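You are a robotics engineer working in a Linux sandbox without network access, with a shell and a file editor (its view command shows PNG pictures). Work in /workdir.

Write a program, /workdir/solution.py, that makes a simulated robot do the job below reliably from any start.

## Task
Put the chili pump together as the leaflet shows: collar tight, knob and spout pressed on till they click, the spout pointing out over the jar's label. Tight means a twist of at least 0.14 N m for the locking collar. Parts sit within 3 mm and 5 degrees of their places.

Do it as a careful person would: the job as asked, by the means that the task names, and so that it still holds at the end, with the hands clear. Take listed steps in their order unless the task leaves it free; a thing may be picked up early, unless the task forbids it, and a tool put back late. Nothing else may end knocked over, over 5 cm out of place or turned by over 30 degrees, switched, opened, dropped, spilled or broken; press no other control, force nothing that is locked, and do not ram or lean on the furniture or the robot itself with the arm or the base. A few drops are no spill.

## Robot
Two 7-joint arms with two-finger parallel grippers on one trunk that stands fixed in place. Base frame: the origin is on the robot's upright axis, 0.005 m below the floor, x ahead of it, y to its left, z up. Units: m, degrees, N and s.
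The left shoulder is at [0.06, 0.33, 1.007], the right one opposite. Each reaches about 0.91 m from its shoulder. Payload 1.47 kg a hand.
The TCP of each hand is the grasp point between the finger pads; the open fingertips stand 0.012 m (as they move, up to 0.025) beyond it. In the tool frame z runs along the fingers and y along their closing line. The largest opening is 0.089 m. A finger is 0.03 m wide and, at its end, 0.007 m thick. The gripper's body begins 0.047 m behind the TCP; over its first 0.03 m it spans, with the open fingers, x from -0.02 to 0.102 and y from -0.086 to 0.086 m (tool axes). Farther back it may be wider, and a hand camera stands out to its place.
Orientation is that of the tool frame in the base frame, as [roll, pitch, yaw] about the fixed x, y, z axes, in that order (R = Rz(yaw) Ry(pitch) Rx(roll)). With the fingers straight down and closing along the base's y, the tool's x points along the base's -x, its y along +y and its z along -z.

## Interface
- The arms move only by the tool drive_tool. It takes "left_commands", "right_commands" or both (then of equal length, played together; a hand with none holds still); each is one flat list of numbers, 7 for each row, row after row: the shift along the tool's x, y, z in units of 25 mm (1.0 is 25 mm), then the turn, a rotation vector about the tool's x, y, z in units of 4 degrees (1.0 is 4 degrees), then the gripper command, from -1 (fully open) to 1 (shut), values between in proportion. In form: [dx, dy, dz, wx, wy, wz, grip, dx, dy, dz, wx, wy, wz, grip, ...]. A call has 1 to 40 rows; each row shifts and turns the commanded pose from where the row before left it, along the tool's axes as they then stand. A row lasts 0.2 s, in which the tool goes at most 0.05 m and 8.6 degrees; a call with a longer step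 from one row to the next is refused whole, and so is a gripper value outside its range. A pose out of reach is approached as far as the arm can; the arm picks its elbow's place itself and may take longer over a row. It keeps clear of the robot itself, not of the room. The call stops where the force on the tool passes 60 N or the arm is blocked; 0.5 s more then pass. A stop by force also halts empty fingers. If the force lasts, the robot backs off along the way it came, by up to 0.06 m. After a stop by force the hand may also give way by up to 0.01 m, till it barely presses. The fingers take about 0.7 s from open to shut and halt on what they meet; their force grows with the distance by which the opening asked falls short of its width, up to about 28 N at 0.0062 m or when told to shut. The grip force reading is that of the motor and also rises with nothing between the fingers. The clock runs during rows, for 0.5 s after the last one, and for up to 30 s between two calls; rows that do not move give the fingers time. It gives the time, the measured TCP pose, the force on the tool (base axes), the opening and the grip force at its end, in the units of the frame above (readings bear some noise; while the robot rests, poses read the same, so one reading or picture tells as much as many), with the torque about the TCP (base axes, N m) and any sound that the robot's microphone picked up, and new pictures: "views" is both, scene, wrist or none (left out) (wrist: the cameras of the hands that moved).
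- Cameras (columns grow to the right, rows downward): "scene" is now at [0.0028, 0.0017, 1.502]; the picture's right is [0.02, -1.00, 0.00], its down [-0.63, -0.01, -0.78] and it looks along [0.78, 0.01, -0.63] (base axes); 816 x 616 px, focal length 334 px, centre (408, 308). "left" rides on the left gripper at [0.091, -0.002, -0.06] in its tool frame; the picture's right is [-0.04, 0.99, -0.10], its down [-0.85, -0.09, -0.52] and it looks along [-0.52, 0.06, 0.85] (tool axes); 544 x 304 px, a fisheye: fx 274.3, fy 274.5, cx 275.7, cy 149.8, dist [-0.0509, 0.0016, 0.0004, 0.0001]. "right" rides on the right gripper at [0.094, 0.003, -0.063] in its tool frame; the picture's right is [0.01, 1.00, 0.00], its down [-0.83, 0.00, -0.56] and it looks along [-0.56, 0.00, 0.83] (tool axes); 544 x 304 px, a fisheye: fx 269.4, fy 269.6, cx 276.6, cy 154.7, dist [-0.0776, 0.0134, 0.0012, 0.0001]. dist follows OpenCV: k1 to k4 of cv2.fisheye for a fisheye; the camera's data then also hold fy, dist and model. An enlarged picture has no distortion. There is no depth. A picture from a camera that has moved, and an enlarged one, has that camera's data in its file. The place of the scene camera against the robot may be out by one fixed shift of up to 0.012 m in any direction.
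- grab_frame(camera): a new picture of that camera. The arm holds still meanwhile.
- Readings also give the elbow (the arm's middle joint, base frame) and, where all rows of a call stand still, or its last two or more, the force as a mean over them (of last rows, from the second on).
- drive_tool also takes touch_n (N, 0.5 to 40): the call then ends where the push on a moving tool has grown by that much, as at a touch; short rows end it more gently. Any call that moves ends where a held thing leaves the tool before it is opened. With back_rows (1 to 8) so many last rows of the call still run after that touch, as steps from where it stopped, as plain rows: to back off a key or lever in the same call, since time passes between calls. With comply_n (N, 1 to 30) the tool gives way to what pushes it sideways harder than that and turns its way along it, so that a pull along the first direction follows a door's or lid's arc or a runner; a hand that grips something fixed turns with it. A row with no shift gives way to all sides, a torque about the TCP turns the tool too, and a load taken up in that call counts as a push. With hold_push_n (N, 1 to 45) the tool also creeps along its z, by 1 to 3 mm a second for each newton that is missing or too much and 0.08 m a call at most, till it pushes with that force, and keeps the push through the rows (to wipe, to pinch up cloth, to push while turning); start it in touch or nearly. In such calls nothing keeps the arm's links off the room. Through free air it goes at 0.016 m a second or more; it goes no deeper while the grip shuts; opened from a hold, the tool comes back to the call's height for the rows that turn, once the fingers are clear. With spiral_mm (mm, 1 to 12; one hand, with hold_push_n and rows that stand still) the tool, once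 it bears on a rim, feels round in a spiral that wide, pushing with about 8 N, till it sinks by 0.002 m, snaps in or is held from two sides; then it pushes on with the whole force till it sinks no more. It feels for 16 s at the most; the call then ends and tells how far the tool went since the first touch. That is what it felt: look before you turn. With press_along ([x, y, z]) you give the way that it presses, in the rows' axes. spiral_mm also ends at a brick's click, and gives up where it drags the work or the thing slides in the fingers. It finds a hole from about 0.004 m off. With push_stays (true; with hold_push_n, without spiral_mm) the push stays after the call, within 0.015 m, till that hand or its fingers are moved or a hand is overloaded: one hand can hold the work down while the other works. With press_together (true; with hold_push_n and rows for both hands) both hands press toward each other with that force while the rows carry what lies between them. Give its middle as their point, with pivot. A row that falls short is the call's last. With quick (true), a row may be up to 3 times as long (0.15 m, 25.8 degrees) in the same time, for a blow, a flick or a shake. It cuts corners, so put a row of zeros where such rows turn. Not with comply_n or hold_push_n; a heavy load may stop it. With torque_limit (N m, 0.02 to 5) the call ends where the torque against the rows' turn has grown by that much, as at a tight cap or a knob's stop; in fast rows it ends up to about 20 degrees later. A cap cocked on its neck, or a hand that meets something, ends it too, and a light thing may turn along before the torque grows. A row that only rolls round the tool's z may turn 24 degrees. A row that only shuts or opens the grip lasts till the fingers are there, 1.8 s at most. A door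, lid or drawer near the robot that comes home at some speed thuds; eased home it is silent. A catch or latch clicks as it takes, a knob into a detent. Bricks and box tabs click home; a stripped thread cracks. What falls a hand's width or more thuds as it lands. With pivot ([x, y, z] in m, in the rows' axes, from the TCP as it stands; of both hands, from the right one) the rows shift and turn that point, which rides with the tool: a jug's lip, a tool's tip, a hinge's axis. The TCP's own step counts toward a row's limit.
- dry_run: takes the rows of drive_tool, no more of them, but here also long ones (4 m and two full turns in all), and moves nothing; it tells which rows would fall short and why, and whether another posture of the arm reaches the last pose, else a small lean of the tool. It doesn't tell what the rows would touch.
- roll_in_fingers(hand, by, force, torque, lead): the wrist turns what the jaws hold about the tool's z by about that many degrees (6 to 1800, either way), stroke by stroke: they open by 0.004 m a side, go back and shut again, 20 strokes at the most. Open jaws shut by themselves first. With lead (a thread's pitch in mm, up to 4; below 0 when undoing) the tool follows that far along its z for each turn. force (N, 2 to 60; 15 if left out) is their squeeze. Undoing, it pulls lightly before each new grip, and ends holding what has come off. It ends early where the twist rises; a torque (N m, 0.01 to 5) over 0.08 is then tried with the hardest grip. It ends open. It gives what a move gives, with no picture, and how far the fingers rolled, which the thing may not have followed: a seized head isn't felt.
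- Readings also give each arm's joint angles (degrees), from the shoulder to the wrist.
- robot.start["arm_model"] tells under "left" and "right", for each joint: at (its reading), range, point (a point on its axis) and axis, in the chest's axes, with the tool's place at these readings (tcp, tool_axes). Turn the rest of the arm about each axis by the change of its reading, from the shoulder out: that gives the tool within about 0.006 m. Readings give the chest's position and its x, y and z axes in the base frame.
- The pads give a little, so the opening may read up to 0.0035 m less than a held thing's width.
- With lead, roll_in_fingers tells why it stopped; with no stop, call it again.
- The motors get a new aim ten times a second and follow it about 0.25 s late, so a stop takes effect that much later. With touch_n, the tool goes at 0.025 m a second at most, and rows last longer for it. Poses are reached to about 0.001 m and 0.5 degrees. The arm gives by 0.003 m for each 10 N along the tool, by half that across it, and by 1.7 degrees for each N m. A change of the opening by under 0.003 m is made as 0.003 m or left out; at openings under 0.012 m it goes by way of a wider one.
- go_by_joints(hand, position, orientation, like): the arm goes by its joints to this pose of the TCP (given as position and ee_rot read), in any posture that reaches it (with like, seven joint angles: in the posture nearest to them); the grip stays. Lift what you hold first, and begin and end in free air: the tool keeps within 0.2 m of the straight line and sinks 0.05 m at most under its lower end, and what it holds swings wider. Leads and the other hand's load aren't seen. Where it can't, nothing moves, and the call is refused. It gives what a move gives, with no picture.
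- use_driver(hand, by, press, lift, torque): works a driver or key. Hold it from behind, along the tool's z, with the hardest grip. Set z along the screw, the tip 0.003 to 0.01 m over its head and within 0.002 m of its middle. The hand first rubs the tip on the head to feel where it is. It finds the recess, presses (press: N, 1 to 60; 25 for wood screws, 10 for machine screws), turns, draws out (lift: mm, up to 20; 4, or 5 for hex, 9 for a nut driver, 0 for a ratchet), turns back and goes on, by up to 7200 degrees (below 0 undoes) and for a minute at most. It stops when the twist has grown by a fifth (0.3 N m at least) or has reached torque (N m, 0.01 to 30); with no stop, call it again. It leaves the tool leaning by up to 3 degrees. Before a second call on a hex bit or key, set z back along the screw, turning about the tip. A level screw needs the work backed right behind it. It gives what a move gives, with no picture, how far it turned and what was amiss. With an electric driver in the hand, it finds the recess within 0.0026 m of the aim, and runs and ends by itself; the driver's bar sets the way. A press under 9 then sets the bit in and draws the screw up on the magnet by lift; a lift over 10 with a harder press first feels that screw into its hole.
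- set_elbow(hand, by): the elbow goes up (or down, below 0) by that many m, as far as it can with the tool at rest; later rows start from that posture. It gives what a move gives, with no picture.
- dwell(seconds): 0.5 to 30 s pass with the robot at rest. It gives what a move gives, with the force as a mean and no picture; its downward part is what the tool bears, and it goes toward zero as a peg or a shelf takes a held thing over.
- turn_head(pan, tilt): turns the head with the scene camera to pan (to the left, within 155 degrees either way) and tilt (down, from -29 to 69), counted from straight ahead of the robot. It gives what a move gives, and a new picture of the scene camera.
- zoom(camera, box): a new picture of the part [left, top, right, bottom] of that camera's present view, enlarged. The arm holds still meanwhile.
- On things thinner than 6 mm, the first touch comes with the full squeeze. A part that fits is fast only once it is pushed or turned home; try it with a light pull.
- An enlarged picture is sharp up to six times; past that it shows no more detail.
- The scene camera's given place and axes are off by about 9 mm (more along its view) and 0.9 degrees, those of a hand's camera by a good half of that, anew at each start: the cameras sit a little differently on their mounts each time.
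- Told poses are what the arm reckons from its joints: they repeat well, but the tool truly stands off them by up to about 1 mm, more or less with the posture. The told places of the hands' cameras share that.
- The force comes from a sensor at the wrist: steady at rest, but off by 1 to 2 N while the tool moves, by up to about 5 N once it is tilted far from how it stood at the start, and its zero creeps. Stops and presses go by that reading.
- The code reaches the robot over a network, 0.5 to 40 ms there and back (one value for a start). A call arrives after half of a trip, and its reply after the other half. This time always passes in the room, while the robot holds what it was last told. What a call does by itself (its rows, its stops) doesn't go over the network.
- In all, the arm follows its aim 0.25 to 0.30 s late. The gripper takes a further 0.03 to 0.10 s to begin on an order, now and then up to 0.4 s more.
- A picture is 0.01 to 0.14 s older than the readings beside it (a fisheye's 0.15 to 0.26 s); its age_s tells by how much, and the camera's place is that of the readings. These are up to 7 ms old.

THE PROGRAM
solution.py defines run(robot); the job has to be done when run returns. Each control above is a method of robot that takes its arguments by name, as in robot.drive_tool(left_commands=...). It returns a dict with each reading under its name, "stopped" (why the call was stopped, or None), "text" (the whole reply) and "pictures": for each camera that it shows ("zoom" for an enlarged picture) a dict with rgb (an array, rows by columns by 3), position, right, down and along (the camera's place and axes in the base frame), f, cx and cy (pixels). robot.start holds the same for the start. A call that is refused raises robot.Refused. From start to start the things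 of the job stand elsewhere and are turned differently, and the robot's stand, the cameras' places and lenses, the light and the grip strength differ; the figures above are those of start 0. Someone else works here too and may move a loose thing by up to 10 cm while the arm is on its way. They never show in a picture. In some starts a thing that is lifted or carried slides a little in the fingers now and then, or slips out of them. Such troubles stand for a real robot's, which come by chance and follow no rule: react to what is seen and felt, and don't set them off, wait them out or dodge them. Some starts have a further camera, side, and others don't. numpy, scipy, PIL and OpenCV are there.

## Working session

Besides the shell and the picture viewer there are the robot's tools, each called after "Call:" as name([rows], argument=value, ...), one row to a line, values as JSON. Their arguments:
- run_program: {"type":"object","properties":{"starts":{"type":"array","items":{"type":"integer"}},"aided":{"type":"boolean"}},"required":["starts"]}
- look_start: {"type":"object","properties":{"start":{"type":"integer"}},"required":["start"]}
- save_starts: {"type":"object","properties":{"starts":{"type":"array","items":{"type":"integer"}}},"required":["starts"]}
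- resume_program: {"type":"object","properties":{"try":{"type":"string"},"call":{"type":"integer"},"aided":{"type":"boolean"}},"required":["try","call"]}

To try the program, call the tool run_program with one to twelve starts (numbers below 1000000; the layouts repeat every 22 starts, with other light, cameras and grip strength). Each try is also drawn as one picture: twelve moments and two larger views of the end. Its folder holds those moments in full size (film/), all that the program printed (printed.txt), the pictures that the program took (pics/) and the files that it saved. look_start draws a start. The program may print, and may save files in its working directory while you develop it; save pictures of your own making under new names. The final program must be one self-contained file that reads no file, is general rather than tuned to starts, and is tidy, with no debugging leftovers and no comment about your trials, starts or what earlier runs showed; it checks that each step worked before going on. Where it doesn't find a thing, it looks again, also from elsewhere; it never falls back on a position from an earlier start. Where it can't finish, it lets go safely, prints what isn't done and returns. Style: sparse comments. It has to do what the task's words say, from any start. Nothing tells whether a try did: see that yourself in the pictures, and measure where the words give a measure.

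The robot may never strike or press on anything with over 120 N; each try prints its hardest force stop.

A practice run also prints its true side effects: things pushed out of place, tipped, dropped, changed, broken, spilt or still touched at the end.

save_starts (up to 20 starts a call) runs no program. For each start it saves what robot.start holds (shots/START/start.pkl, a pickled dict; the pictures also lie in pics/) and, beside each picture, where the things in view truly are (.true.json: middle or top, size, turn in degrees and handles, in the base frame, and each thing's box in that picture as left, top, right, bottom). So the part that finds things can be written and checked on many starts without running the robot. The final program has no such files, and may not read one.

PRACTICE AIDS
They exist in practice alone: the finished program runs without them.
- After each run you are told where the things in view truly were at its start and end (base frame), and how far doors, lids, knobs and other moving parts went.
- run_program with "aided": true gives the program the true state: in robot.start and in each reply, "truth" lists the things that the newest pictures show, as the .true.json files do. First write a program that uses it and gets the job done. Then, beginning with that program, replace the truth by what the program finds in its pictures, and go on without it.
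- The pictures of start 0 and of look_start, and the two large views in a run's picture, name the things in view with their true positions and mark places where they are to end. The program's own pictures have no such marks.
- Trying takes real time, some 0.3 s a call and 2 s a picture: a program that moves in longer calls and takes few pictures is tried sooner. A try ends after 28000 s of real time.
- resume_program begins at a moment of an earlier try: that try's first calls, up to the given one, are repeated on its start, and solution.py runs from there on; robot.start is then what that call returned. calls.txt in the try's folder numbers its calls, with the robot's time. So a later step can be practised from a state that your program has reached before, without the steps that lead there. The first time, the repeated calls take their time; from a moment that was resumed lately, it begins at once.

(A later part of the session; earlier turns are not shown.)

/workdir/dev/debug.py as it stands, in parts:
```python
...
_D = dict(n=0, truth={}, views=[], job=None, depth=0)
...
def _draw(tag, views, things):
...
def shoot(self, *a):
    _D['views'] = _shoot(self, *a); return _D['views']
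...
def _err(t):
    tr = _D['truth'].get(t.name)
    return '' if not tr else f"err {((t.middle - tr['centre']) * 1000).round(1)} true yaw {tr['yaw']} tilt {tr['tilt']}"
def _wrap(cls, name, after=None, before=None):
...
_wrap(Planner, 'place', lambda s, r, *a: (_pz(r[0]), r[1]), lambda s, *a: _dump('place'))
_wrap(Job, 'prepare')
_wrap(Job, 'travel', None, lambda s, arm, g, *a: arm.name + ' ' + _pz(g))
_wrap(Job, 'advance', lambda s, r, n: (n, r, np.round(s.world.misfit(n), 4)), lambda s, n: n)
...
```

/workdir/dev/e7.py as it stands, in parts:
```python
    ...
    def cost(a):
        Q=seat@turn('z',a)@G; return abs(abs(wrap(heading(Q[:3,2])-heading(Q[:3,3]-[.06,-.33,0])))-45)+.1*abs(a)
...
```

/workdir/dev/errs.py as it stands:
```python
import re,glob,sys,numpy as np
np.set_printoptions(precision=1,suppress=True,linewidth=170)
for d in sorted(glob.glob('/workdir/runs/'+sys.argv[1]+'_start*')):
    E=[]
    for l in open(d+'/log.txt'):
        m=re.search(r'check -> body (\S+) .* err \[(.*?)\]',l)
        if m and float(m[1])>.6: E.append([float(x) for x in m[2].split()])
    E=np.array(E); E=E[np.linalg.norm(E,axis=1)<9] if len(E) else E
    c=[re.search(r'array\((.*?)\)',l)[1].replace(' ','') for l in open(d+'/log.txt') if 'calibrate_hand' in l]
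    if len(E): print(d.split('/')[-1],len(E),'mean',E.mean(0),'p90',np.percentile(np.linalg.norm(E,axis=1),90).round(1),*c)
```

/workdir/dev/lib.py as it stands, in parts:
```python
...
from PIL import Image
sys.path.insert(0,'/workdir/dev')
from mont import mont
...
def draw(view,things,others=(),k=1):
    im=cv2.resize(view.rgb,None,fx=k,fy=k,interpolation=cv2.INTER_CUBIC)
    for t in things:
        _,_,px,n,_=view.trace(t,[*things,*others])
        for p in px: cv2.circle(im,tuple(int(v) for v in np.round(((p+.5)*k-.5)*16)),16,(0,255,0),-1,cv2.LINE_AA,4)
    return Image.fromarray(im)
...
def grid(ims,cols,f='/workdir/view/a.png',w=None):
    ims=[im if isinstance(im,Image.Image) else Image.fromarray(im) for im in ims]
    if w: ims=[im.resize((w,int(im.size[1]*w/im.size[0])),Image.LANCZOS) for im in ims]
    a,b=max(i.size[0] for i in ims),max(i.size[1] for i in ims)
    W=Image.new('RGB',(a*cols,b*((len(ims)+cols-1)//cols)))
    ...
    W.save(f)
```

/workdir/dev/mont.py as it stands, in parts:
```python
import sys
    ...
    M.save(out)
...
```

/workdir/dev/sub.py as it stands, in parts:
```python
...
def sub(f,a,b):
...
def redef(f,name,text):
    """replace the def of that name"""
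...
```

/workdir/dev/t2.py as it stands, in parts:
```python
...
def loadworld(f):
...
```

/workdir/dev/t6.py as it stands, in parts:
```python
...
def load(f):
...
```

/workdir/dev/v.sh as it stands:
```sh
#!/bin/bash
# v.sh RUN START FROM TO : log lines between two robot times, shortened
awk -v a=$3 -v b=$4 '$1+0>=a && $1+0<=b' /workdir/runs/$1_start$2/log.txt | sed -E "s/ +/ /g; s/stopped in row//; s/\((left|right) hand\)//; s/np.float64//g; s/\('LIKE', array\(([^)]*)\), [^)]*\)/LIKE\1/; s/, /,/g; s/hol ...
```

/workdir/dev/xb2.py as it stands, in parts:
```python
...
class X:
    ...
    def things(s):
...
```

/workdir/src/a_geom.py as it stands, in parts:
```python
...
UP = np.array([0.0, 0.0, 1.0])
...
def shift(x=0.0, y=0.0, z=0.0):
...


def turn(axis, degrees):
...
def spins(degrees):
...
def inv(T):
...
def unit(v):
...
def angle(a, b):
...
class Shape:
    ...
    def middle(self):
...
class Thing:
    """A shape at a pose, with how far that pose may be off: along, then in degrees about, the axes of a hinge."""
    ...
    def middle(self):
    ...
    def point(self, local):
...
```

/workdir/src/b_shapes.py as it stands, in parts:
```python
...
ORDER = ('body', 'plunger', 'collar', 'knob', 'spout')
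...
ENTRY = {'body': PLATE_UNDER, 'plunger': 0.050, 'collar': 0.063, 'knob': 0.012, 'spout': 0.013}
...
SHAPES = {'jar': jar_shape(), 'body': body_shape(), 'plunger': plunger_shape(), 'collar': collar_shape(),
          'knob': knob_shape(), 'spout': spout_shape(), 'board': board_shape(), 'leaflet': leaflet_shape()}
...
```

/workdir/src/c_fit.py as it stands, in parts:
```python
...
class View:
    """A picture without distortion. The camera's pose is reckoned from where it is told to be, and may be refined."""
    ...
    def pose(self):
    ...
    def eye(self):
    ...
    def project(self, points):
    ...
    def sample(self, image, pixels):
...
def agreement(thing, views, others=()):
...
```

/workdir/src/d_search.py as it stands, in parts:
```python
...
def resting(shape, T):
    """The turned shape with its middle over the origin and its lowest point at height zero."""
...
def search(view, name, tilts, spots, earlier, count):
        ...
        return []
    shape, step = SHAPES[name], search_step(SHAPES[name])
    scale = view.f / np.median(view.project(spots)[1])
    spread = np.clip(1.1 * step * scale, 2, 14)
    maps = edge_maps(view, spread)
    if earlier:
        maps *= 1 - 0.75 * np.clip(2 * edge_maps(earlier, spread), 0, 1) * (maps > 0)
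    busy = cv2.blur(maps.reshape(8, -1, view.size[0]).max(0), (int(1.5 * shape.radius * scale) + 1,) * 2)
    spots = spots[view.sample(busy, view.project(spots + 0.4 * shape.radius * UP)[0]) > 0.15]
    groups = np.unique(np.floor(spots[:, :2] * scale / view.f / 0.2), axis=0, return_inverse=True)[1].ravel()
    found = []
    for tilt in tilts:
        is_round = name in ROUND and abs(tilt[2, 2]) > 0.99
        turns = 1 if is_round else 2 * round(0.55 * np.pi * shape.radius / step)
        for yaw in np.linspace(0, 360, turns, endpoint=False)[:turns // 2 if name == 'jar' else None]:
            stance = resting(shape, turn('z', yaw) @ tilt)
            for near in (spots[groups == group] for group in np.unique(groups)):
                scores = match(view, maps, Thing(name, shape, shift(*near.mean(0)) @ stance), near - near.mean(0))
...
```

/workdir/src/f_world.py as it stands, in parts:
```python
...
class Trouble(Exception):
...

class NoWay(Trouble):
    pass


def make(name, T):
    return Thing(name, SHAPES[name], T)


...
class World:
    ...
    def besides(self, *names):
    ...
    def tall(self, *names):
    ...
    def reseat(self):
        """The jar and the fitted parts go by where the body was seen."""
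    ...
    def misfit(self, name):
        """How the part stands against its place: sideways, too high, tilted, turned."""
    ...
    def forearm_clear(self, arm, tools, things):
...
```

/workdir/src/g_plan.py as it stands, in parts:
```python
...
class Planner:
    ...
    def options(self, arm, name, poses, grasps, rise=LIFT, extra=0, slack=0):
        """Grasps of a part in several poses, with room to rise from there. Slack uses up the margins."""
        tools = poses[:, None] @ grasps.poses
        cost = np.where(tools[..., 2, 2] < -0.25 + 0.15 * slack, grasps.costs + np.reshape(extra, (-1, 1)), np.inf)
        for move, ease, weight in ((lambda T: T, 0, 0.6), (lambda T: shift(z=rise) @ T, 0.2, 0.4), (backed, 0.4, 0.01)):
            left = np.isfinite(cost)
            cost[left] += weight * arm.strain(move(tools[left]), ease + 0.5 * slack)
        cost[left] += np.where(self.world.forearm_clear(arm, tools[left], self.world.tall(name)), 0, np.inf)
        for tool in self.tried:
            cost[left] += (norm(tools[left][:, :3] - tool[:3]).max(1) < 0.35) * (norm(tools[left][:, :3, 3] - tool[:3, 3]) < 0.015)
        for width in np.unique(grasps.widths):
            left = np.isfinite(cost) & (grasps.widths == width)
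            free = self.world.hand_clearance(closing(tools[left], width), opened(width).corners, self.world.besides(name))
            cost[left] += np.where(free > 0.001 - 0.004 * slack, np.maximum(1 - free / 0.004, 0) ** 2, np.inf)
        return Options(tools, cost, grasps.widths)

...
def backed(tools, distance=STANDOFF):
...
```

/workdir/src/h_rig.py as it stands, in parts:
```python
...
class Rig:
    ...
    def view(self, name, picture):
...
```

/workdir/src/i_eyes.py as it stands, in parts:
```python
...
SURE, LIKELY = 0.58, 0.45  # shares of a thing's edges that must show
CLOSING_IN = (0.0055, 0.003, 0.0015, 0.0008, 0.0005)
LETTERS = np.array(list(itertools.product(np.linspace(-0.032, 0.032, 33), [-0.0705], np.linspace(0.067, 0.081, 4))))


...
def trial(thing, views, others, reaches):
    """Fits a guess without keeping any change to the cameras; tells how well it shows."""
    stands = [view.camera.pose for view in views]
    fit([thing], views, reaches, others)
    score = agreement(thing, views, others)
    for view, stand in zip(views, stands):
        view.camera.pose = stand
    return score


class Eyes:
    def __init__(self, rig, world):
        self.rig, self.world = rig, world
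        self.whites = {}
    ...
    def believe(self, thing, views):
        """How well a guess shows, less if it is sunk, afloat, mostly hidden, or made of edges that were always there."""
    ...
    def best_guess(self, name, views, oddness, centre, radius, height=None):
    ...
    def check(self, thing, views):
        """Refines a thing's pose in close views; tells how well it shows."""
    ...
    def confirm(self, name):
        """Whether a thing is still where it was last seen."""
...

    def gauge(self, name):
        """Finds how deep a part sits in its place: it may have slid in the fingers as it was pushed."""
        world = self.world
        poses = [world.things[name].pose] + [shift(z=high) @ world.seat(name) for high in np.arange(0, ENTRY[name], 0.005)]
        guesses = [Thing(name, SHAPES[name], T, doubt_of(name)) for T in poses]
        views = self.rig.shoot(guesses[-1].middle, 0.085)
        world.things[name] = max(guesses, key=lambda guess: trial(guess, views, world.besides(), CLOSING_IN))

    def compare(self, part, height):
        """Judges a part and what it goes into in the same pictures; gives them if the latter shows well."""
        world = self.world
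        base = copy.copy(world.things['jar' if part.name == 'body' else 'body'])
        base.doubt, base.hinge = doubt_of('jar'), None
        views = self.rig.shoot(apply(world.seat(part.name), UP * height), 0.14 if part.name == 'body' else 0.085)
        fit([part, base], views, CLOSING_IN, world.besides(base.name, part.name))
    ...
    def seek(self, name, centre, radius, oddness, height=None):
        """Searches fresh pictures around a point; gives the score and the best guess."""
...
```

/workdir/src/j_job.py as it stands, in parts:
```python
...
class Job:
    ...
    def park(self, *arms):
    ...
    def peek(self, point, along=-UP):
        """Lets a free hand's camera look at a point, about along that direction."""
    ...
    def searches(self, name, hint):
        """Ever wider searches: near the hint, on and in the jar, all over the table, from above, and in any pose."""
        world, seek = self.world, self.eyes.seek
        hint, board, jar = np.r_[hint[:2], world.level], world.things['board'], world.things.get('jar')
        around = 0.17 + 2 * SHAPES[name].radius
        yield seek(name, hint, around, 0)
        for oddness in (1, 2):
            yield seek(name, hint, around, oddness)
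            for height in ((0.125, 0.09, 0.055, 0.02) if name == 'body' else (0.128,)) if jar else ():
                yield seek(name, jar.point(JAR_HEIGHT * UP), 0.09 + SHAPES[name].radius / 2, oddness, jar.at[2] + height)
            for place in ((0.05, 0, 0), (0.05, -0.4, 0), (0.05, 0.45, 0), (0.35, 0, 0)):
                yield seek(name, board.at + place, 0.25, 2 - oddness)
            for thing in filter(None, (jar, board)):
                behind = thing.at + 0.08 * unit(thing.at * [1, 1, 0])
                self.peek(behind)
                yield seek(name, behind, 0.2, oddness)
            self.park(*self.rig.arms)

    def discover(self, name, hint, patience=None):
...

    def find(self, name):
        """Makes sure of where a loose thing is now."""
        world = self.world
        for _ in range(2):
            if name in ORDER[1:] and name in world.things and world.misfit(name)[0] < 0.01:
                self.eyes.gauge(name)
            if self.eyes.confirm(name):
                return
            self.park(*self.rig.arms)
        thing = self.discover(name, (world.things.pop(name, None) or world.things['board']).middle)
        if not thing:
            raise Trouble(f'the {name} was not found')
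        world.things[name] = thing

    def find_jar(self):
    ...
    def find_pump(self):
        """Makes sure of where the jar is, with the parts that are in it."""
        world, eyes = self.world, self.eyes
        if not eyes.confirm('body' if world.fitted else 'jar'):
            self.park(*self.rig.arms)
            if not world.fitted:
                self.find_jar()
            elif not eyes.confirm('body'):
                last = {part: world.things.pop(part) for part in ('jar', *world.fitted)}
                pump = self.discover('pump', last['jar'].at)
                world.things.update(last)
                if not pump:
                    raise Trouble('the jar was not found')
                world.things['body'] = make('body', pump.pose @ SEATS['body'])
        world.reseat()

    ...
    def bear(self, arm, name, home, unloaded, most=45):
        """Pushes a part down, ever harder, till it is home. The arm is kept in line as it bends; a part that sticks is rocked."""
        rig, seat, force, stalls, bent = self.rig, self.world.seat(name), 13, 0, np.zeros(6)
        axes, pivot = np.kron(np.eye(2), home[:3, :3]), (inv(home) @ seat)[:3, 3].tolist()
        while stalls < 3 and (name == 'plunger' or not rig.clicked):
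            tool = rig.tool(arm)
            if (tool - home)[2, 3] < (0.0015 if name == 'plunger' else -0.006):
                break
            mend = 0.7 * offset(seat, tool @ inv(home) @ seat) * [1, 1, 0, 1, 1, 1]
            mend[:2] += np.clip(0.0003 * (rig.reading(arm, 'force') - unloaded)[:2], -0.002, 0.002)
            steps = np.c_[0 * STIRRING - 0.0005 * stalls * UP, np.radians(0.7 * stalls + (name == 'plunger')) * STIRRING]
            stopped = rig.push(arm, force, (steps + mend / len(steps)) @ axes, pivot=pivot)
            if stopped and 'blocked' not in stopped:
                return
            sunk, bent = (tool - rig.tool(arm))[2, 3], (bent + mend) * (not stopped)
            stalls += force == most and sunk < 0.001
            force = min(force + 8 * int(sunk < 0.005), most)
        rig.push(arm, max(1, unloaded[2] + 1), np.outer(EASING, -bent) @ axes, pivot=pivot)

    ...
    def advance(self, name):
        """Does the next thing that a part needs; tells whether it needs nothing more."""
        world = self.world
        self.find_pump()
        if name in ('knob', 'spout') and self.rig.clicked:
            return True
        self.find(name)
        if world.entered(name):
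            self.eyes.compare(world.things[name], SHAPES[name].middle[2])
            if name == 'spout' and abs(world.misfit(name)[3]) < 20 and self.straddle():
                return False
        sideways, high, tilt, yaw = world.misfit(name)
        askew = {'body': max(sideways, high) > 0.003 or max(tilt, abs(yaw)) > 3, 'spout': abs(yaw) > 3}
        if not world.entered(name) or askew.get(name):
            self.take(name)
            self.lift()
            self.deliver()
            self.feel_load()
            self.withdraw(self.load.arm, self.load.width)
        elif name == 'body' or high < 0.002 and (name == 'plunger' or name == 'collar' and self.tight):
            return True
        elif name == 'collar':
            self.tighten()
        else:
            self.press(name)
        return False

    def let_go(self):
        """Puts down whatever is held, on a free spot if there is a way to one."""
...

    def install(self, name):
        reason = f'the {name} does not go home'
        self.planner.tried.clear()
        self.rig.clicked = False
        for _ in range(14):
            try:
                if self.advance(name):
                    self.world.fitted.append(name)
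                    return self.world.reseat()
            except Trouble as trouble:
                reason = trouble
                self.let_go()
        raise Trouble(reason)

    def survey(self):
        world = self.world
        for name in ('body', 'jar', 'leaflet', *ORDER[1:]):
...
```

```bash
cd /workdir; cat dev/why.py; sed -n 1,30p dev/t2.py; cd dev; python why.py 043_start115 082 2>&1 | tail -12 | cut -c1-200;  python why.py 038_start106 090 2>&1 | tail -8 | cut -c1-200; python why.py 038_start107 085 2>&1 | tail -8 | cut -c1-200; cd ..; python dev/mont.py view/a.png 1 1200 runs/043_start108/d075*.jpg runs/043_start108/d110*.jpg
```

```text
from t2 import *
import collections
def why(W,arm,angles,start,goal,points,things,upright,*a):
    P=Planner(W,[arm]); tr=globals()['traced']; seen=[]
    def traced(k,u):
        t=tr(k,u); seen.append((k,t)); return t
    Planner.way.__globals__['traced']=traced
    try: r=P.way(arm,angles,start,goal,points,things,upright,*a); print('OK',len(seen),len(r[0]))
    except Trouble: print('none')
    print('angles',angles,'start',np.round(arm.posture(start)[2:],3),'goal',np.round(arm.posture(goal)[2:],3),'ends',W.hand_clearance(np.array([start,goal]),points,things))
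    rng=lambda m:''.join('x' if b.any() else '.' for b in np.array_split(m,24))
    for k,t in seen[:3]+seen[3::max(1,len(seen)//12)]:
        _,_,st,tw,be,ro=arm.posture(t); c=W.hand_clearance(t,points,things)
        print(f"up{k[1,2]-k[0,2]:.2f} pull{norm(k[1,:2]-k[0,:2]):.2f} spin{k[-1,6]-k[0,6]:4.0f} n{len(t)}",rng(np.isinf(arm.strain(t,1))),rng(~W.forearm_clear(arm,t,things)),rng(c<.022),f"st {st.min():.2f}-{st.max():.3f} tw {tw.max():.0f} be {be.min():.0f}-{be.max():.0f} ro {abs(ro).max():.0f} c {c.min():.3f}")
if __name__=='__main__':
    d=glob.glob(f'/workdir/runs/{sys.argv[1]}')[0]; s=int(d.split('start')[-1]); W=loadworld(f'{d}/w{sys.argv[2]}_way.pkl'); n,angles,start,goal,points,names,a=pickle.load(open(f'{d}/y{sys.argv[2]}.pkl','rb'))
    why(W,getarms(s)[n=='right'],angles,start,goal,points,[W.things[k] for k in names if k in W.things],*a)
from lib import *
import time
def loadworld(f):
    w=pickle.load(open(f,'rb')); W=World(); W.things={n:make(n,T) for n,T in w['things'].items()}; W.table,W.fitted=w['table'],list(w['fitted']); W.walls=W.table[W.table[:,2]<0]; W.w=w; return W
def world(s):
    W=loadworld(f'../rec/w{s}.pkl'); T=pickle.load(open(f'../rec/{s}.pkl','rb'))['truth']; T['board']=T['jar']
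    for n,t in W.things.items():
        if 0: t.pose=shift(z=T[n]['foot_top_z'][0]-t.point(t.shape.points)[:,2].min())@t.pose
    return W
def getarms(s): d=pickle.load(open(f'/workdir/shots/{s%22}/start.pkl','rb')); return [Arm(h,d) for h in ('left','right')]
def pz(T): return f"{angle(T[:3,2],-UP):.0f}@{heading(T[:3,2]):.0f}"
def one(a):
    s,flip=a
    arms=getarms(s); W=world(s); P=Planner(W,arms); out=f'{s:2}'
    for n in ORDER:
        t0=time.time()
        if n in PARTS:
         out+=f' |{n[:2]}'
         if flip: t=W.things[n]; t.pose=shift(*t.middle[:2],W.level+BOARD_TOP*(W.past_board(t.middle[None])[0]<.01))@resting(t.shape,pose(t.pose[:3,:3])@turn('y',flip if n!='spout' else 162*np.sign(-t.pose[2,0])))
         try:
          for k in range(6):
            c=P.pick(n); arm,tool,w=c.arm,c.tools[0],c.width; L=Load(arm,n,inv(W.things[n].pose)@tool,w); t2,on=P.place(L); T=t2@inv(L.grasp)
            out+=f" {arm.name[0]}{'T' if w==.01 else ''} {pz(tool)}>{pz(t2)} ({c.cost:.1f})"
            if n=='spout' and T[2,2]<-.8:
                out+='TOP'; a=angle(T[:3,2],UP); T=shift(*apply(T,SHAPES[n].middle)[:2],apply(T,SHAPES[n].points)[:,2].min())@resting(SHAPES[n],pose(T[:3,:3])@turn('y',(99-a)*np.sign(-T[2,0])))
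            elif n in ROUND and not on:
                a=np.degrees(np.arctan2(-T[2,0],T[2,2])); T=shift(*apply(T,SHAPES[n].middle)[:2],apply(T,SHAPES[n].points)[:,2].min())@resting(SHAPES[n],pose(T[:3,:3])@turn('y',round(a/90)*90-a))
            W.things[n].pose=T
            if on: break
            out+=str(T[:2,3].round(2))
up0.00 pull0.00 spin  60 n100 ........................ ...............xxxxxxxxx ..........xxxxxxxxxxxxxx st 0.59-0.927 tw 29 be 78-94 ro 101 c 0.006
up0.09 pull0.00 spin  60 n131 ........................ ............xxxxxxxxxxxx .........xxxxxxxxxxxxxxx st 0.59-0.886 tw 30 be 78-101 ro 105 c 0.006
up0.00 pull0.00 spin  60 n113 ........................ .....................xxx .......xxxxxxxxxxxxxxxxx st 0.58-0.886 tw 29 be 75-89 ro 101 c 0.006
up0.03 pull0.00 spin-300 n286 ....xx.................. ..............xxxxxxxxxx ...........xxxxxxxxxxxxx st 0.59-0.944 tw 30 be 78-111 ro 180 c 0.006
up0.09 pull0.00 spin  60 n135 ........................ ......................xx ..........xxxxxxxxxxxxxx st 0.59-0.886 tw 30 be 73-101 ro 105 c 0.006
up0.03 pull0.00 spin-300 n259 ....xxx................. .......................x .......................x st 0.59-0.886 tw 29 be 61-102 ro 179 c 0.006
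up0.00 pull0.00 spin  60 n100 ........................ ...............xxxxxxxxx ..........xxxxxxxxxxxxxx st 0.59-0.927 tw 29 be 78-94 ro 101 c 0.006
up0.09 pull0.00 spin  60 n131 ........................ ............xxxxxxxxxxxx .........xxxxxxxxxxxxxxx st 0.59-0.886 tw 30 be 78-101 ro 105 c 0.006
up0.00 pull0.00 spin  60 n113 ........................ .....................xxx .......xxxxxxxxxxxxxxxxx st 0.58-0.886 tw 29 be 75-89 ro 101 c 0.006
up0.03 pull0.00 spin-300 n286 ....xx.................. ..............xxxxxxxxxx ...........xxxxxxxxxxxxx st 0.59-0.944 tw 30 be 78-111 ro 180 c 0.006
up0.09 pull0.00 spin  60 n135 ........................ ......................xx ..........xxxxxxxxxxxxxx st 0.59-0.886 tw 30 be 73-101 ro 105 c 0.006
up0.03 pull0.00 spin-300 n259 ....xxx................. .......................x .......................x st 0.59-0.886 tw 29 be 61-102 ro 179 c 0.006
up0.04 pull0.13 spin-307 n273 ...............xx......x ........................ ..........xxxxx.xxx...xx st 0.74-0.995 tw 65 be 41-97 ro 179 c 0.008
up0.28 pull0.22 spin  53 n214 .......................x ........................ ........................ st 0.61-0.995 tw 65 be 48-97 ro 121 c 0.024
up0.08 pull0.00 spin  53 n111 .......................x ........................ .........xxxxxxxxxxxxxx. st 0.78-0.995 tw 65 be 27-97 ro 121 c -0.018
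up0.09 pull0.00 spin-307 n300 ..............xxx...xxxx ........................ .........xxxxxxxx....... st 0.78-1.038 tw 65 be 28-105 ro 180 c -0.018
up0.28 pull0.06 spin  53 n172 .......................x ........................ ........................ st 0.80-0.995 tw 65 be 48-97 ro 121 c 0.031
up0.09 pull0.13 spin  53 n159 .......................x ........................ ........................ st 0.62-0.995 tw 66 be 30-97 ro 124 c 0.030
up0.04 pull0.13 spin-307 n273 ...............xx......x ........................ ..........xxxxx.xxx...xx st 0.74-0.995 tw 65 be 41-97 ro 179 c 0.008
up0.28 pull0.22 spin  53 n214 .......................x ........................ ........................ st 0.61-0.995 tw 65 be 48-97 ro 121 c 0.024
up0.09 pull0.13 spin-246 n267 ........................ ........................ ........................ st 0.70-0.895 tw 52 be 10-66 ro 136 c 0.029
up0.09 pull0.22 spin 114 n181 ..xxxxxx................ ........................ ........................ st 0.61-0.933 tw 51 be 10-94 ro 180 c 0.029
up0.00 pull0.00 spin 114 n131 ......xxxxx............. ........................ .xx...xxxxxxx..xxxx..... st 0.85-0.898 tw 53 be 10-71 ro 180 c 0.002
up0.09 pull0.00 spin-246 n240 ........................ ........................ ..........xxxxxxxxx..... st 0.85-0.900 tw 52 be 10-72 ro 157 c 0.004
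up0.03 pull0.06 spin 114 n157 ..xxxxxxxxx............. ........................ ........................ st 0.87-1.105 tw 51 be 10-102 ro 180 c 0.029
up0.07 pull0.06 spin-246 n280 ........................ ........................ ........................ st 0.80-0.895 tw 51 be 10-86 ro 143 c 0.029
up0.09 pull0.13 spin-246 n267 ........................ ........................ ........................ st 0.70-0.895 tw 52 be 10-66 ro 136 c 0.029
up0.09 pull0.22 spin 114 n181 ..xxxxxx................ ........................ ........................ st 0.61-0.933 tw 51 be 10-94 ro 180 c 0.029
```

View /workdir/view/a.png

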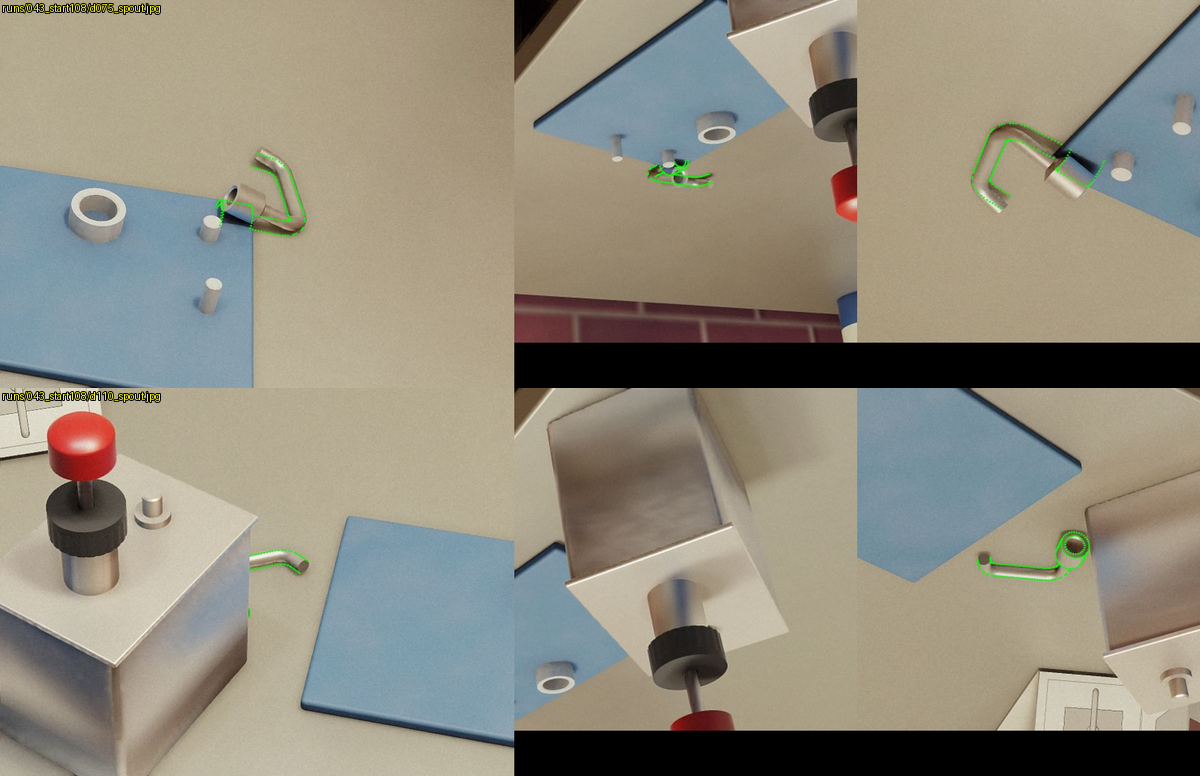

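```bash
cd /workdir; for d in runs/043_start*; do grep -B1 DROPPED $d/log.txt | grep -v '^--' | paste - - | sed -E 's/^[^[]*\[([0-9.]+), ([-0-9.]+).*DROPPED (.*)/\3 (\1,\2);/' | tr '\n' ' ' | sed "s|^|${d: -3} |"; echo; done; dev/v.sh 038 106 755 845 150 | grep -v -E "best_guess|pick w|seek" | head -40
```

```text
101 plunger 0.091 (0.6479,-0.1608); collar 0.171 (0.6537,-0.1059); knob 0.241 (0.5944,-0.019); spout 0.201 (0.5856,-0.0962); 
103 plunger 0.124 (0.7078,-0.1872); 
104 plunger 0.199 (0.6292,0.1314); collar 0.264 (0.635,0.1351); knob 0.119 (0.7113,-0.1432); spout 0.235 (0.6869,0.0775); 
105 plunger 0.209 (0.6336,0.3332); 
108 plunger 0.196 (0.6152,0.0714); collar 0.124 (0.6126,-0.1395); knob 0.276 (0.6149,0.0644); spout 0.124 (0.6524,-0.0889); 
109 plunger 0.219 (0.6273,0.1922); 
110 plunger 0.19 (0.6337,0.0948); collar 0.083 (0.5488,-0.1567); knob 0.206 (0.6133,0.0286); spout 0.074 (0.6161,-0.001); 
111 plunger 0.164 (0.6725,0.0665); 
112 plunger 0.169 (0.6988,0.0754); collar 0.122 (0.642,-0.0366); knob 0.226 (0.6688,0.1331); spout 0.099 (0.6691,-0.0407); 
113 plunger 0.194 (0.59,0.0123); collar 0.266 (0.5884,-0.0052); knob 0.125 (0.5075,-0.2295); spout 0.254 (0.6243,-0.0352); 
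114 plunger 0.23 (0.6928,0.1266); collar 0.266 (0.6959,0.1101); knob 0.202 (0.6752,0.0516); 
115 plunger 0.071 (0.6914,-0.0792); collar 0.256 (0.6502,0.2746); knob 0.241 (0.636,0.187); 
 756.4 . r 40 [0.8117,-0.2031,0.8539] [-161.3,-8.4,-36.8] F [0.5,-0.6,0.2] Mz 0.05 w 0.0336
 758.1 . r 6 [0.8116,-0.2027,0.8344] [-161.3,-8.4,-36.8] F [0.7,-0.3,0.6] Mz 0.03 w 0.0336
 758.1 check -> spout 0.65 [ 0.8445 -0.1955 0.759 ] lean 99.5@142 x@-179.7 err [ 3. -2.7 5.1] true yaw 150.0 tilt 99 d080 0.2s
 759.7 . r 4 [0.8179,-0.2022,0.8093] [-157.6,-9.1,-37.8] F [0.6,-0.6,0.5] Mz 0.05 w 0.0336
 762.9 . r 13 {touch_n: 5} [0.8311,-0.195,0.7776] [-157.3,-9.5,-37.9] F [0.5,-0.6,0.5] Mz 0.05 w 0.0336
 764.0 . r 2 [0.8318,-0.1953,0.7822] [-157.5,-9.9,-37.9] F [0.2,-0.9,4.9] Mz 0.06 w 0.0
 765.8 . r 2 [0.8316,-0.1952,0.7824] [-157.4,-9.9,-37.9] F [0.6,-0.5,0.2] Mz 0.05 w 0.0339
 767.8 . r 7 [0.8091,-0.2076,0.8324] [-157.4,-9.9,-37.9] F [0.6,-0.5,0.1] Mz 0.05 w 0.0339
 767.8 TROUBLE in advance the grip is not as wide as the part
 767.8 let_go 
 767.8 advance spout
 767.8 check -> body 0.80 [0.699 0.1879 0.7596] lean 0.0@-179 x@85.2 err [ 1. -2.1 6.6] true yaw 85.0 tilt 0 d081 0.2s
 767.8 check -> spout 0.74 [ 0.8496 -0.1907 0.7595] lean 100.9@147 x@151.1 err [ 1.1 -3.3 8.3] true yaw 156.0 tilt 99 d082 0.2s
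 767.8 pick -> (right,(9.03),[ 0.8301 -0.1783 0.7761] lean 149.1@-32 x@-33.7,[ 0.6676 -0.0231 0.7882] lean 151.0@-0 x@0.0) 6.4s
 775.5 . r 2 [0.8092,-0.2076,0.8323] [-157.4,-9.9,-37.9] F [0.3,-0.5,0.2] Mz 0.04 w 0.0339
 775.5 travel right [ 0.804 -0.1621 0.8276] lean 149.1@-32 x@-33.7
 778.1 . r 10 [0.8037,-0.1612,0.8277] [-179.2,-30.8,-33.7] F [0.5,-0.6,0.6] Mz 0.02 w 0.0339
 778.1 check -> spout 0.66 [ 0.8495 -0.1854 0.7578] lean 96.7@150 x@178.2 err [ 1.4 -0. 7.3] true yaw 156.0 tilt 99 d083 0.1s
 779.7 . r 4 [0.8158,-0.1706,0.8068] [-175.9,-26.5,-31.8] F [0.6,-0.6,0.2] Mz 0.02 w 0.0339
 782.9 . r 13 {touch_n: 5} [0.8299,-0.1746,0.776] [-175.9,-26.5,-31.8] F [0.3,-0.6,0.6] Mz 0.04 w 0.0339
 784.0 . r 2 [0.8298,-0.1746,0.7758] [-175.9,-26.5,-31.4] F [0.5,-0.4,0.6] Mz 0.02 w 0.0208
 785.8 . r 6 [0.83,-0.1751,0.8103] [-175.9,-26.5,-31.4] F [0.4,-0.4,0.1] Mz 0.02 w 0.0208
 785.8 look_at_load -> 0.44 [ 0.8519 -0.1869 0.7959] lean 101.3@150 x@157.9 err [ 3.2 -2.2 9.1] true yaw 154.0 tilt 99 d084 1.3s
 785.8 place w084
 785.8 place -> ([ 0.65 -0.0242 0.7859] lean 155.7@35 x@28.6,np.False_) 6.1s
 785.8 set_down 
 785.8 travel right [ 0.65 -0.0242 0.8209] lean 155.7@35 x@28.6
 799.1 . r 26 [0.6509,-0.0236,0.8204] [-177.8,-24.1,28.6] F [0.7,-0.5,-0.1] Mz 0.05 w 0.0208
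 799.1 look_at_load -> 0.45 [ 0.6687 -0.0132 0.7982] lean 90.2@-150 x@-114.9 err [-0.1 -0.3 7. ] true yaw -158.0 tilt 97 d085 1.1s
 803.7 . r 18 {touch_n: 4} [0.6512,-0.0232,0.7855] [-177.8,-24.1,28.6] F [0.7,-0.7,1.0] Mz 0.05 w 0.0208  15 : TOUCH
 804.8 . r 6 {touch_n: 4} [0.6509,-0.0231,0.7855] [-177.9,-24.1,28.6] F [0.3,-0.6,0.5] Mz 0.06 w 0.0208  3 : TOUCH
 805.9 . r 2 [0.6509,-0.0232,0.7855] [-177.4,-24.4,28.4] F [0.5,-0.8,0.3] Mz 0.06 w 0.0336
 807.7 . r 6 [0.6301,-0.0374,0.8402] [-177.4,-24.4,28.4] F [0.4,-0.9,0.5] Mz 0.06 w 0.0336
 807.7 advance -> (spout,False,array([ 0.2118,-0.1184,90.1855,137.2142])) 15.6s
 807.7 advance spout
 807.7 check -> body 0.79 [0.6989 0.1878 0.7598] lean 0.0@-178 x@85.2 err [ 0.9 -2.2 6.8] true yaw 85.0 tilt 0 d086 0.2s
 807.7 check -> spout 0.72 [ 0.6685 -0.0124 0.7665] lean 97.9@-150 x@-142.4 err [0.5 0.5 6.8] true yaw -142.0 tilt 99 d087 0.1s
 807.7 pick -> (left,(3.94),[ 0.6454 -0.0263 0.7839] lean 132.1@31 x@29.4,[0.7355 0.2057 0.9011] lean 130.0@-95 x@85.2) 0.2s
 809.6 . l 2 [0.3402,0.3293,1.147] [176.4,19.6,129.4] F [-1.5,0.0,0.5] Mz 0.06 w 0.0339
 809.6 travel left [ 0.6073 -0.0495 0.8241] lean 132.1@31 x@29.4
```

```bash
cd /workdir; python dev/errs.py '043*' | cut -c1-60; F='^ *[0-9.]+ \. |travel [lr]|place w|pick w|let_go|advance [a-z]'; dev/v.sh 043 104 941 1440 130 | grep -E "seek -> 0.[4-9]" -B1 | head -12; dev/v.sh 043 112 730 760 150 | tail -12; for s in 101 110 112; do awk '/ straddle $/{f=1} f{print} /advance ->/{f=0}' runs/043_start$s/log.txt | sed -E "s/ +/ /g; s/, /,/g; s/hold_push_n/hp/; s/'//g" | grep -v LIKE | tail -12 | cut -c1-160; done
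```

```text
043_start101 33 mean [ 0.1  0.2 -0.1] p90 1.0 [-5.38,-2.95,-
043_start103 8 mean [-0.1 -0.2 -0.9] p90 2.1 [3.86,0.79,-6.3
043_start104 37 mean [-0.1 -0.7 -0.6] p90 1.9 [1.97,-0.31,6.
043_start105 18 mean [ 0.3  0.6 -1.3] p90 1.7 [-2.34,-2.96,-
043_start108 36 mean [-0.1  0.3 -1. ] p90 2.0 [-6.59,1.45,-6
043_start109 18 mean [ 0.1  0.4 -0.4] p90 1.3 [-3.82,-1.42,-
043_start110 30 mean [-0.   0.1 -0. ] p90 1.1 [-0.05,-7.15,-
043_start111 18 mean [ 0.  -0.3 -0.1] p90 1.1 [0.7,-3.,9.5,-
043_start112 33 mean [ 0.4 -0.7  0.1] p90 1.4 [5.16,-2.3,-0.
043_start113 40 mean [ 0.4 -0.5  0.1] p90 1.9 [0.22,1.83,-5.
043_start114 33 mean [ 0.6 -0.6 -0.3] p90 1.4 [4.04,-3.13,2.
043_start115 36 mean [ 0.1  0.3 -0.8] p90 1.7 [-1.73,-0.66,-
1242.0 check -> spout 0.59 [0.6867 0.1001 0.7525] lean 54.1@-107 x@-104.0 err [834.7 786.7 759.6] true yaw 140.0 tilt 99 d097 0.1s
1242.0 seek -> 0.49 old 0.320 354.6s
 753.9 . r 4 {touch_n: 5} [0.6829,-0.1722,0.7976] [167.2,17.0,-85.9] F [-0.3,-0.5,0.8] M [0.02,0.04,0.01] w 0.0341  4 : TOUCH
 754.8 . r 2 [0.6828,-0.1722,0.7975] [167.2,17.0,-85.9] F [0.1,-0.2,-0.2] M [0.04,0.02,-0.01] w 0.0379
 756.8 . r 7 [0.6973,-0.1883,0.8532] [167.2,17.0,-85.9] F [-0.3,-0.1,-0.2] M [0.02,-0.03,-0.02] w 0.0379
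 756.8 TROUBLE in advance the fingers met something on their way
 756.8 let_go 
 756.8 advance spout
 756.8 check -> body 0.89 [0.691 0.1641 0.7631] lean 0.0@-18 x@-40.4 err [ 1. -0.9 0.1] true yaw -40.0 tilt 0 d086 0.1s
 756.8 check -> spout 0.84 [ 0.6736 -0.1555 0.7719] lean 107.2@-86 x@-92.5 err [ 0.5 1.1 -0.2] true yaw -92.0 tilt 107 d087 0.1s
 756.8 pick w087
 756.8 pick w087
 756.8 pick -> (right,(19.17),[ 0.7135 -0.2071 0.779 ] lean 171.2@74 x@10.4,[ 0.6698 -0.4418 0.776 ] lean 178.9@-11 x@-7.8) 11.2s
 756.8 pick -> (right,(19.17),[ 0.7135 -0.2071 0.779 ] lean 171.2@74 x@10.4,[ 0.6698 -0.4418 0.776 ] lean 178.9@-11 x@-7.8) 19.8s
1099.2 . l 3 [0.6555,0.0799,0.9651] [-179.3,12.5,39.3] F [0.0,0.0,-0.8] M [-0.02,0.01,-0.03] w 0.0224
1103.2 . l 17 {touch_n: 5} [0.6475,0.0742,0.922] [-179.6,12.9,39.7] F [0.0,0.0,-0.6] M [0.0,0.0,-0.03] w 0.0224
1104.3 . l 2 [0.6478,0.0738,0.9213] [-179.6,12.8,39.7] F [0.4,-0.2,-0.7] M [-0.04,0.01,-0.02] w 0.01
1105.3 . l 2 [0.645,0.0722,0.921] [-179.6,9.6,37.2] F [1.9,0.0,-0.7] M [-0.02,-0.07,-0.02] w 0.01
1105.3 bear 
1107.8 . l 10 {hp: 13} [0.6462,0.0714,0.9205] [-180.0,9.3,37.0] F [-4.9,2.2,12.8] M [0.08,0.17,-0.03] w 0.01
1110.3 . l 10 {hp: 21} [0.6467,0.0721,0.9179] [179.6,9.2,36.6] F [-3.2,2.7,19.8] M [0.11,0.12,-0.03] w 0.01
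1112.9 . l 10 {hp: 29} [0.646,0.0719,0.9162] [179.5,9.0,36.9] F [-2.0,1.8,27.1] M [0.34,0.1,-0.18] w 0.01 heard: snap
1114.6 . l 6 {hp: 1} [0.6464,0.0719,0.9163] [-180.0,9.6,37.0] F [-1.2,1.1,1.6] M [0.01,-0.16,0.01] w 0.01
1115.8 . l 2 [0.6464,0.0721,0.9153] [-180.0,9.6,37.0] F [-0.1,0.1,-0.7] M [-0.03,-0.01,-0.02] w 0.022
1117.7 . l 7 [0.6539,0.0776,0.974] [-180.0,9.6,37.0] F [0.2,0.2,-0.7] M [-0.05,0.03,-0.03] w 0.022
1117.7 advance -> (spout,False,array([0.0002,0.0016,5.412 ,4.224 ])) 1.4s
1096.8 . l 17 {touch_n: 5} [0.6657,0.1318,0.9338] [179.7,-23.1,52.4] F [1.4,0.1,0.8] M [-0.04,0.22,0.07] w 0.0223
1098.2 . l 2 [0.6654,0.1323,0.9337] [179.7,-23.1,52.4] F [1.2,0.2,0.8] M [-0.01,0.2,0.08] w 0.0101
1099.2 . l 2 [0.666,0.1343,0.9334] [179.5,-20.4,50.1] F [2.4,1.1,1.6] M [-0.03,0.09,0.05] w 0.0101
1099.2 bear 
1101.7 . l 10 {hp: 13} [0.6671,0.1343,0.9333] [179.7,-20.0,49.7] F [-2.2,2.2,14.1] M [0.05,0.28,0.06] w 0.0101
1104.3 . l 10 {hp: 21} [0.6666,0.1343,0.9332] [179.1,-20.5,49.7] F [-0.2,1.1,19.8] M [-0.01,0.27,0.05] w 0.0101
1106.9 . l 10 {hp: 29} [0.667,0.1343,0.9309] [179.2,-20.8,50.2] F [-2.5,1.9,29.6] M [0.17,0.37,0.09] w 0.0101
1109.4 . l 10 {hp: 37} [0.6668,0.1347,0.9301] [179.4,-20.7,50.2] F [-1.4,1.7,36.7] M [0.17,0.36,0.07] w 0.0101 heard: snap
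1111.2 . l 6 {hp: np.float64(1.7)} [0.6669,0.1347,0.9302] [179.7,-20.4,50.0] F [1.4,0.6,1.8] M [0.0,0.03,0.06] w 0.0101
1112.4 . l 2 [0.6666,0.1352,0.9294] [179.8,-20.4,50.0] F [1.1,0.2,0.6] M [-0.04,0.17,0.05] w 0.0221
1114.1 . l 6 [0.6526,0.1191,0.9864] [179.7,-20.4,50.0] F [1.4,0.1,0.7] M [-0.03,0.22,0.06] w 0.0221
1114.1 advance -> (spout,False,array([0.0002,0.0023,4.3246,4.1447])) 1.5s
```

```bash
cd /workdir; for s in 104 109 114; do grep "best_guess" runs/043_start$s/log.txt | tail -19 | awk '{printf "%s %s %s;", $4,$5,$NF}' | sed 's/spout //g; s/plunger //g; s/knob //g'; echo; done; echo; for d in runs/043_start*; do awk '/DROPPED/{f=1;n=0;p=$3} f&&/seek ->/{n++; s=$4} f&&/pick w|press|straddle|tighten|TROUBLE in adv/{printf "%s:%d:%s ",p,n,(n?s:"-"); f=0}' $d/log.txt; echo; done; dev/v.sh 043 112 715 754 150 | grep -E "check -> spout|pick ->|touch"
```

```text
odd0 0.9s;odd0 3.5s;odd0 12.8s;odd1 45.3s;odd1 34.9s;odd1 31.0s;odd1 27.2s;odd1 37.3s;odd1 25.6s;odd1 42.6s;odd1 33.4s;odd2 354.4s;odd2 244.5s;odd0 7.3s;odd0 6.0s;odd0 8.2s;odd0 7.0s;odd2 308.5s;odd2 223.8s;
odd2 24.5s;odd2 28.2s;odd0 2.0s;odd1 10.5s;odd1 9.1s;odd1 11.6s;odd1 6.8s;odd1 12.5s;odd1 9.2s;odd1 12.1s;odd1 11.5s;odd2 21.8s;odd2 18.7s;odd0 1.7s;odd0 1.6s;odd0 1.5s;odd0 1.6s;odd2 24.9s;odd2 29.0s;
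odd2 15.2s;odd2 15.1s;odd0 2.2s;odd1 5.9s;odd1 5.3s;odd1 6.2s;odd1 4.5s;odd1 6.7s;odd1 4.1s;odd1 6.1s;odd1 5.6s;odd2 13.8s;odd2 11.4s;odd0 2.2s;odd0 2.0s;odd0 1.9s;odd0 1.9s;odd2 16.3s;odd2 15.5s;

plunger:1:0.87 collar:1:0.95 knob:3:0.79 spout:1:0.87 
plunger:4:0.66 
plunger:0:- collar:0:- knob:1:0.84 spout:17:0.00 
plunger:17:0.18 
plunger:1:0.75 collar:1:0.94 knob:0:- spout:1:0.77 
plunger:17:0.00 
plunger:2:0.65 collar:1:0.93 knob:1:0.91 spout:1:0.89 
plunger:2:0.75 
plunger:2:0.76 collar:1:0.86 knob:1:0.76 spout:1:0.88 
plunger:0:- collar:1:0.84 knob:1:0.87 spout:1:0.81 
plunger:11:0.79 collar:2:0.86 knob:17:0.00 
plunger:1:0.85 collar:0:- knob:2:0.79 
 747.8 check -> spout 0.82 [ 0.6737 -0.1554 0.7716] lean 106.8@-86 x@-93.6 err [ 0.5 1.1 -0.2] true yaw -92.0 tilt 107 d085 0.1s
 752.6 . r 13 {touch_n: 5} [0.6829,-0.1723,0.7976] [167.0,17.1,-85.9] F [-0.2,-0.5,0.5] M [0.05,0.03,0.0] w 0.0341  13 : TOUCH
 753.9 . r 4 {touch_n: 5} [0.6829,-0.1722,0.7976] [167.2,17.0,-85.9] F [-0.3,-0.5,0.8] M [0.02,0.04,0.01] w 0.0341  4 : TOUCH
```

```bash
cd /workdir; cat > /tmp/e.py <<'EOF'
import sys; sys.path.insert(0,'/workdir/dev')
from sub import *
redef('i_', 'gauge', '''
    def gauge(self, name):
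        """Whether a part is seen in its place, at any depth, or cocked where it enters."""
        world, seat = self.world, self.world.seat(name)
        _, high, _, yaw = world.misfit(name)
        poses = [shift(z=z) @ seat @ turn('z', yaw) for z in (np.clip(high, 0, ENTRY[name]), *np.arange(0, ENTRY[name], 0.005))]
        poses += [poses[-1] @ shift(z=0.002) @ lean for lean in LEANS]
        guesses = [Thing(name, SHAPES[name], T, (0.0008, 0.0008, 0.004, 4, 4, 8)) for T in poses]
        views = self.rig.shoot(guesses[-1].middle, 0.085)
        scores = [trial(guess, views, world.besides(), CLOSING_IN) - 0.004 * angle(T[:3, 2], UP) for guess, T in zip(guesses, poses)]
        if max(scores) > SURE:
            world.things[name] = guesses[np.argmax(scores)]
        return max(scores) > SURE
''')
sub('i_', """CLOSING_IN = (0.0055, 0.003, 0.0015, 0.0008, 0.0005)
""", """CLOSING_IN = (0.0055, 0.003, 0.0015, 0.0008, 0.0005)
LEANS = [spin @ turn('y', 13) @ inv(spin) for spin in spins(range(0, 360, 30))]
""")
sub('i_', """        score = agreement(thing, views, others)
        if thing.name in ('collar', 'knob') and""", """        score = agreement(thing, views, others)
        if thing.name in ORDER[1:] and 0.4 < score < 0.72:  # one end may lie on something
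            foot = shift(*thing.middle[:2], thing.point(thing.shape.points)[:, 2].min())
            for T in [foot @ resting(thing.shape, lean @ thing.pose) for lean in LEANS]:
                guess = Thing(thing.name, thing.shape, T, thing.doubt)
                better = trial(guess, views, others, CLOSING_IN)
                if better > score + 0.04:
                    score, thing.pose = better, guess.pose
        if thing.name in ('collar', 'knob') and""")
redef('j_', 'find', '''
    def find(self, name):
        """Makes sure of where a loose thing is now."""
        world = self.world
        near_place = name in ORDER[1:] and name in world.things and world.misfit(name)[0] < 0.04
        for hands_clear in (False, True):
            if near_place and self.eyes.gauge(name) or (hands_clear or not near_place) and self.eyes.confirm(name):
                return
            self.park(*self.rig.arms)
        thing = self.discover(name, (world.things.pop(name, None) or world.things['board']).middle)
        if not thing:
            raise Lost(f'the {name} was not found')
        world.things[name] = thing
''')
sub('j_', "raise Trouble('the jar was not found')", "raise Lost('the jar was not found')")
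sub('f_', """class NoWay(Trouble):
    pass
""", """class NoWay(Trouble):
    pass


class Lost(Trouble):
    pass
""")
redef('j_', 'install', '''
    def install(self, name):
        reason, patience = f'the {name} does not go home', 24
        self.planner.tried.clear()
        self.rig.clicked = False
        while patience > 0:
            patience -= 1
            try:
                if self.advance(name):
                    self.world.fitted.append(name)
                    return self.world.reseat()
            except Trouble as trouble:
                reason, patience = trouble, patience - 11 * isinstance(trouble, Lost)
                self.let_go()
        raise Trouble(reason)
''')
sub('j_', """        askew = {'body': max(sideways, high) > 0.003 or max(tilt, abs(yaw)) > 3, 'spout': abs(yaw) > 3}
""", """        askew = {'body': max(sideways, high) > 0.003 or max(tilt, abs(yaw)) > 3, 'plunger': tilt > 6 and high > 0.042,
                 'spout': abs(yaw) > 3}
""")
sub('j_', "stalls += force == most and sunk < 0.001", "stalls += force == most and sunk < 0.0025")
sub('j_', """            for thing in filter(None, (jar, board)):
                behind = thing.at + 0.08 * unit(thing.at * [1, 1, 0])
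                self.peek(behind)
                yield seek(name, behind, 0.2, oddness)
""", """            for thing in filter(None, (jar, board)):
                behind = thing.at + 0.08 * oddness * unit(thing.at * [1, 1, 0])
                self.peek(behind)
                yield seek(name, behind, 0.2, 1)
""")
sub('d_', """    spots = spots[view.sample(busy, view.project(spots + 0.4 * shape.radius * UP)[0]) > 0.15]
""", """    busy = view.sample(busy, view.project(spots + 0.4 * shape.radius * UP)[0])
    spots = spots[np.argsort(-busy)[:min((busy > 0.15).sum(), 120000 // len(tilts))]]
""")
sub('g_', """        cost[left] += np.where(self.world.forearm_clear(arm, tools[left], self.world.tall(name)), 0, np.inf)
""", """        for ends in (tools[left], backed(tools[left])):
            cost[left] += np.where(self.world.forearm_clear(arm, ends, self.world.tall(name)), 0, np.inf)
""")
sub('/workdir/dev/debug.py', "_wrap(Job, 'prepare')", """_wrap(Job, 'prepare')
_wrap(Eyes, 'gauge', lambda s, r, n: f"{r} {agreement(s.world.things[n], _D['views'], s.world.besides()):.2f} {np.round(s.world.misfit(n), 4)} {_err(s.world.things[n])} {_draw('gauge', _D['views'], [s.world.things[n]])}", False)""")
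open('/workdir/dev/kk.py','w').write('''# kk.py RUN_START NNN [odd] : repeats a saved search
from t2 import *
def loadk(d,n):
    d=f'/workdir/runs/{d}'; K=pickle.load(open(f'{d}/k{n}.pkl','rb')); W=loadworld(f'{d}/w{n}_seek.pkl'); E=Eyes(None,W)
    un=lambda p: View(dict(p,rgb=cv2.imdecode(p['rgb'],1)),p['pose'],Thing(p['name'],None,np.eye(4),(0.00007,)*3+(0.035,)*3))
    E.backdrop=[un(p) for p in K['backdrop']]; E.first_seen,E.whites=K['first'],K['whites']; return K,W,E,[un(p) for p in K['views']]
if __name__=='__main__':
    K,W,E,V=loadk(*sys.argv[1:3]); n,odd,*a=K['args']; t0=time.time()
    s,t=E.best_guess(n,V,int(sys.argv[3]) if sys.argv[3:] else odd,*a); print(K['args'],s,t.middle-K['truth']['centre'],angle(t.pose[:3,2],UP),K['truth']['tilt'],time.time()-t0)
    print(E.check(t,V),E.believe(t,V),t.middle-K['truth']['centre'],angle(t.pose[:3,2],UP)); grid([draw(v,[t]) for v in V],3)
''')
EOF
python /tmp/e.py; cd dev; python kk.py 043_start108 079; python kk.py 043_start108 079 2; python kk.py 043_start108 109 2
```

```text
('spout', 0, array([ 0.7612, -0.3435,  0.7399]), np.float64(0.3810293849690024), None) 0.6178933392773878 [ 0.0006  0.0017 -0.0098] 92.58714042706112 114 1.5794906616210938
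0.6083285646740667 0.6083285646740667 [ 0.0008  0.0017 -0.0101] 92.35884579226936
('spout', 0, array([ 0.7612, -0.3435,  0.7399]), np.float64(0.3810293849690024), None) 0.27037174574299244 [-0.1315  0.3498 -0.0002] 37.9145349260131 114 79.19289207458496
0.6666956075032552 0.2499356319532707 [-0.1281  0.3524 -0.0018] 39.629735994692375
('spout', 0, array([ 0.6899, -0.0859,  0.7406]), np.float64(0.3810293849690024), None) 0.7405159771442413 [-0.0019 -0.0006 -0.0014] 99.55917484372479 99 100.98405718803406
0.7380524426698685 0.7380524426698685 [-0.0017 -0.0005 -0.0014] 99.68879748113446
```

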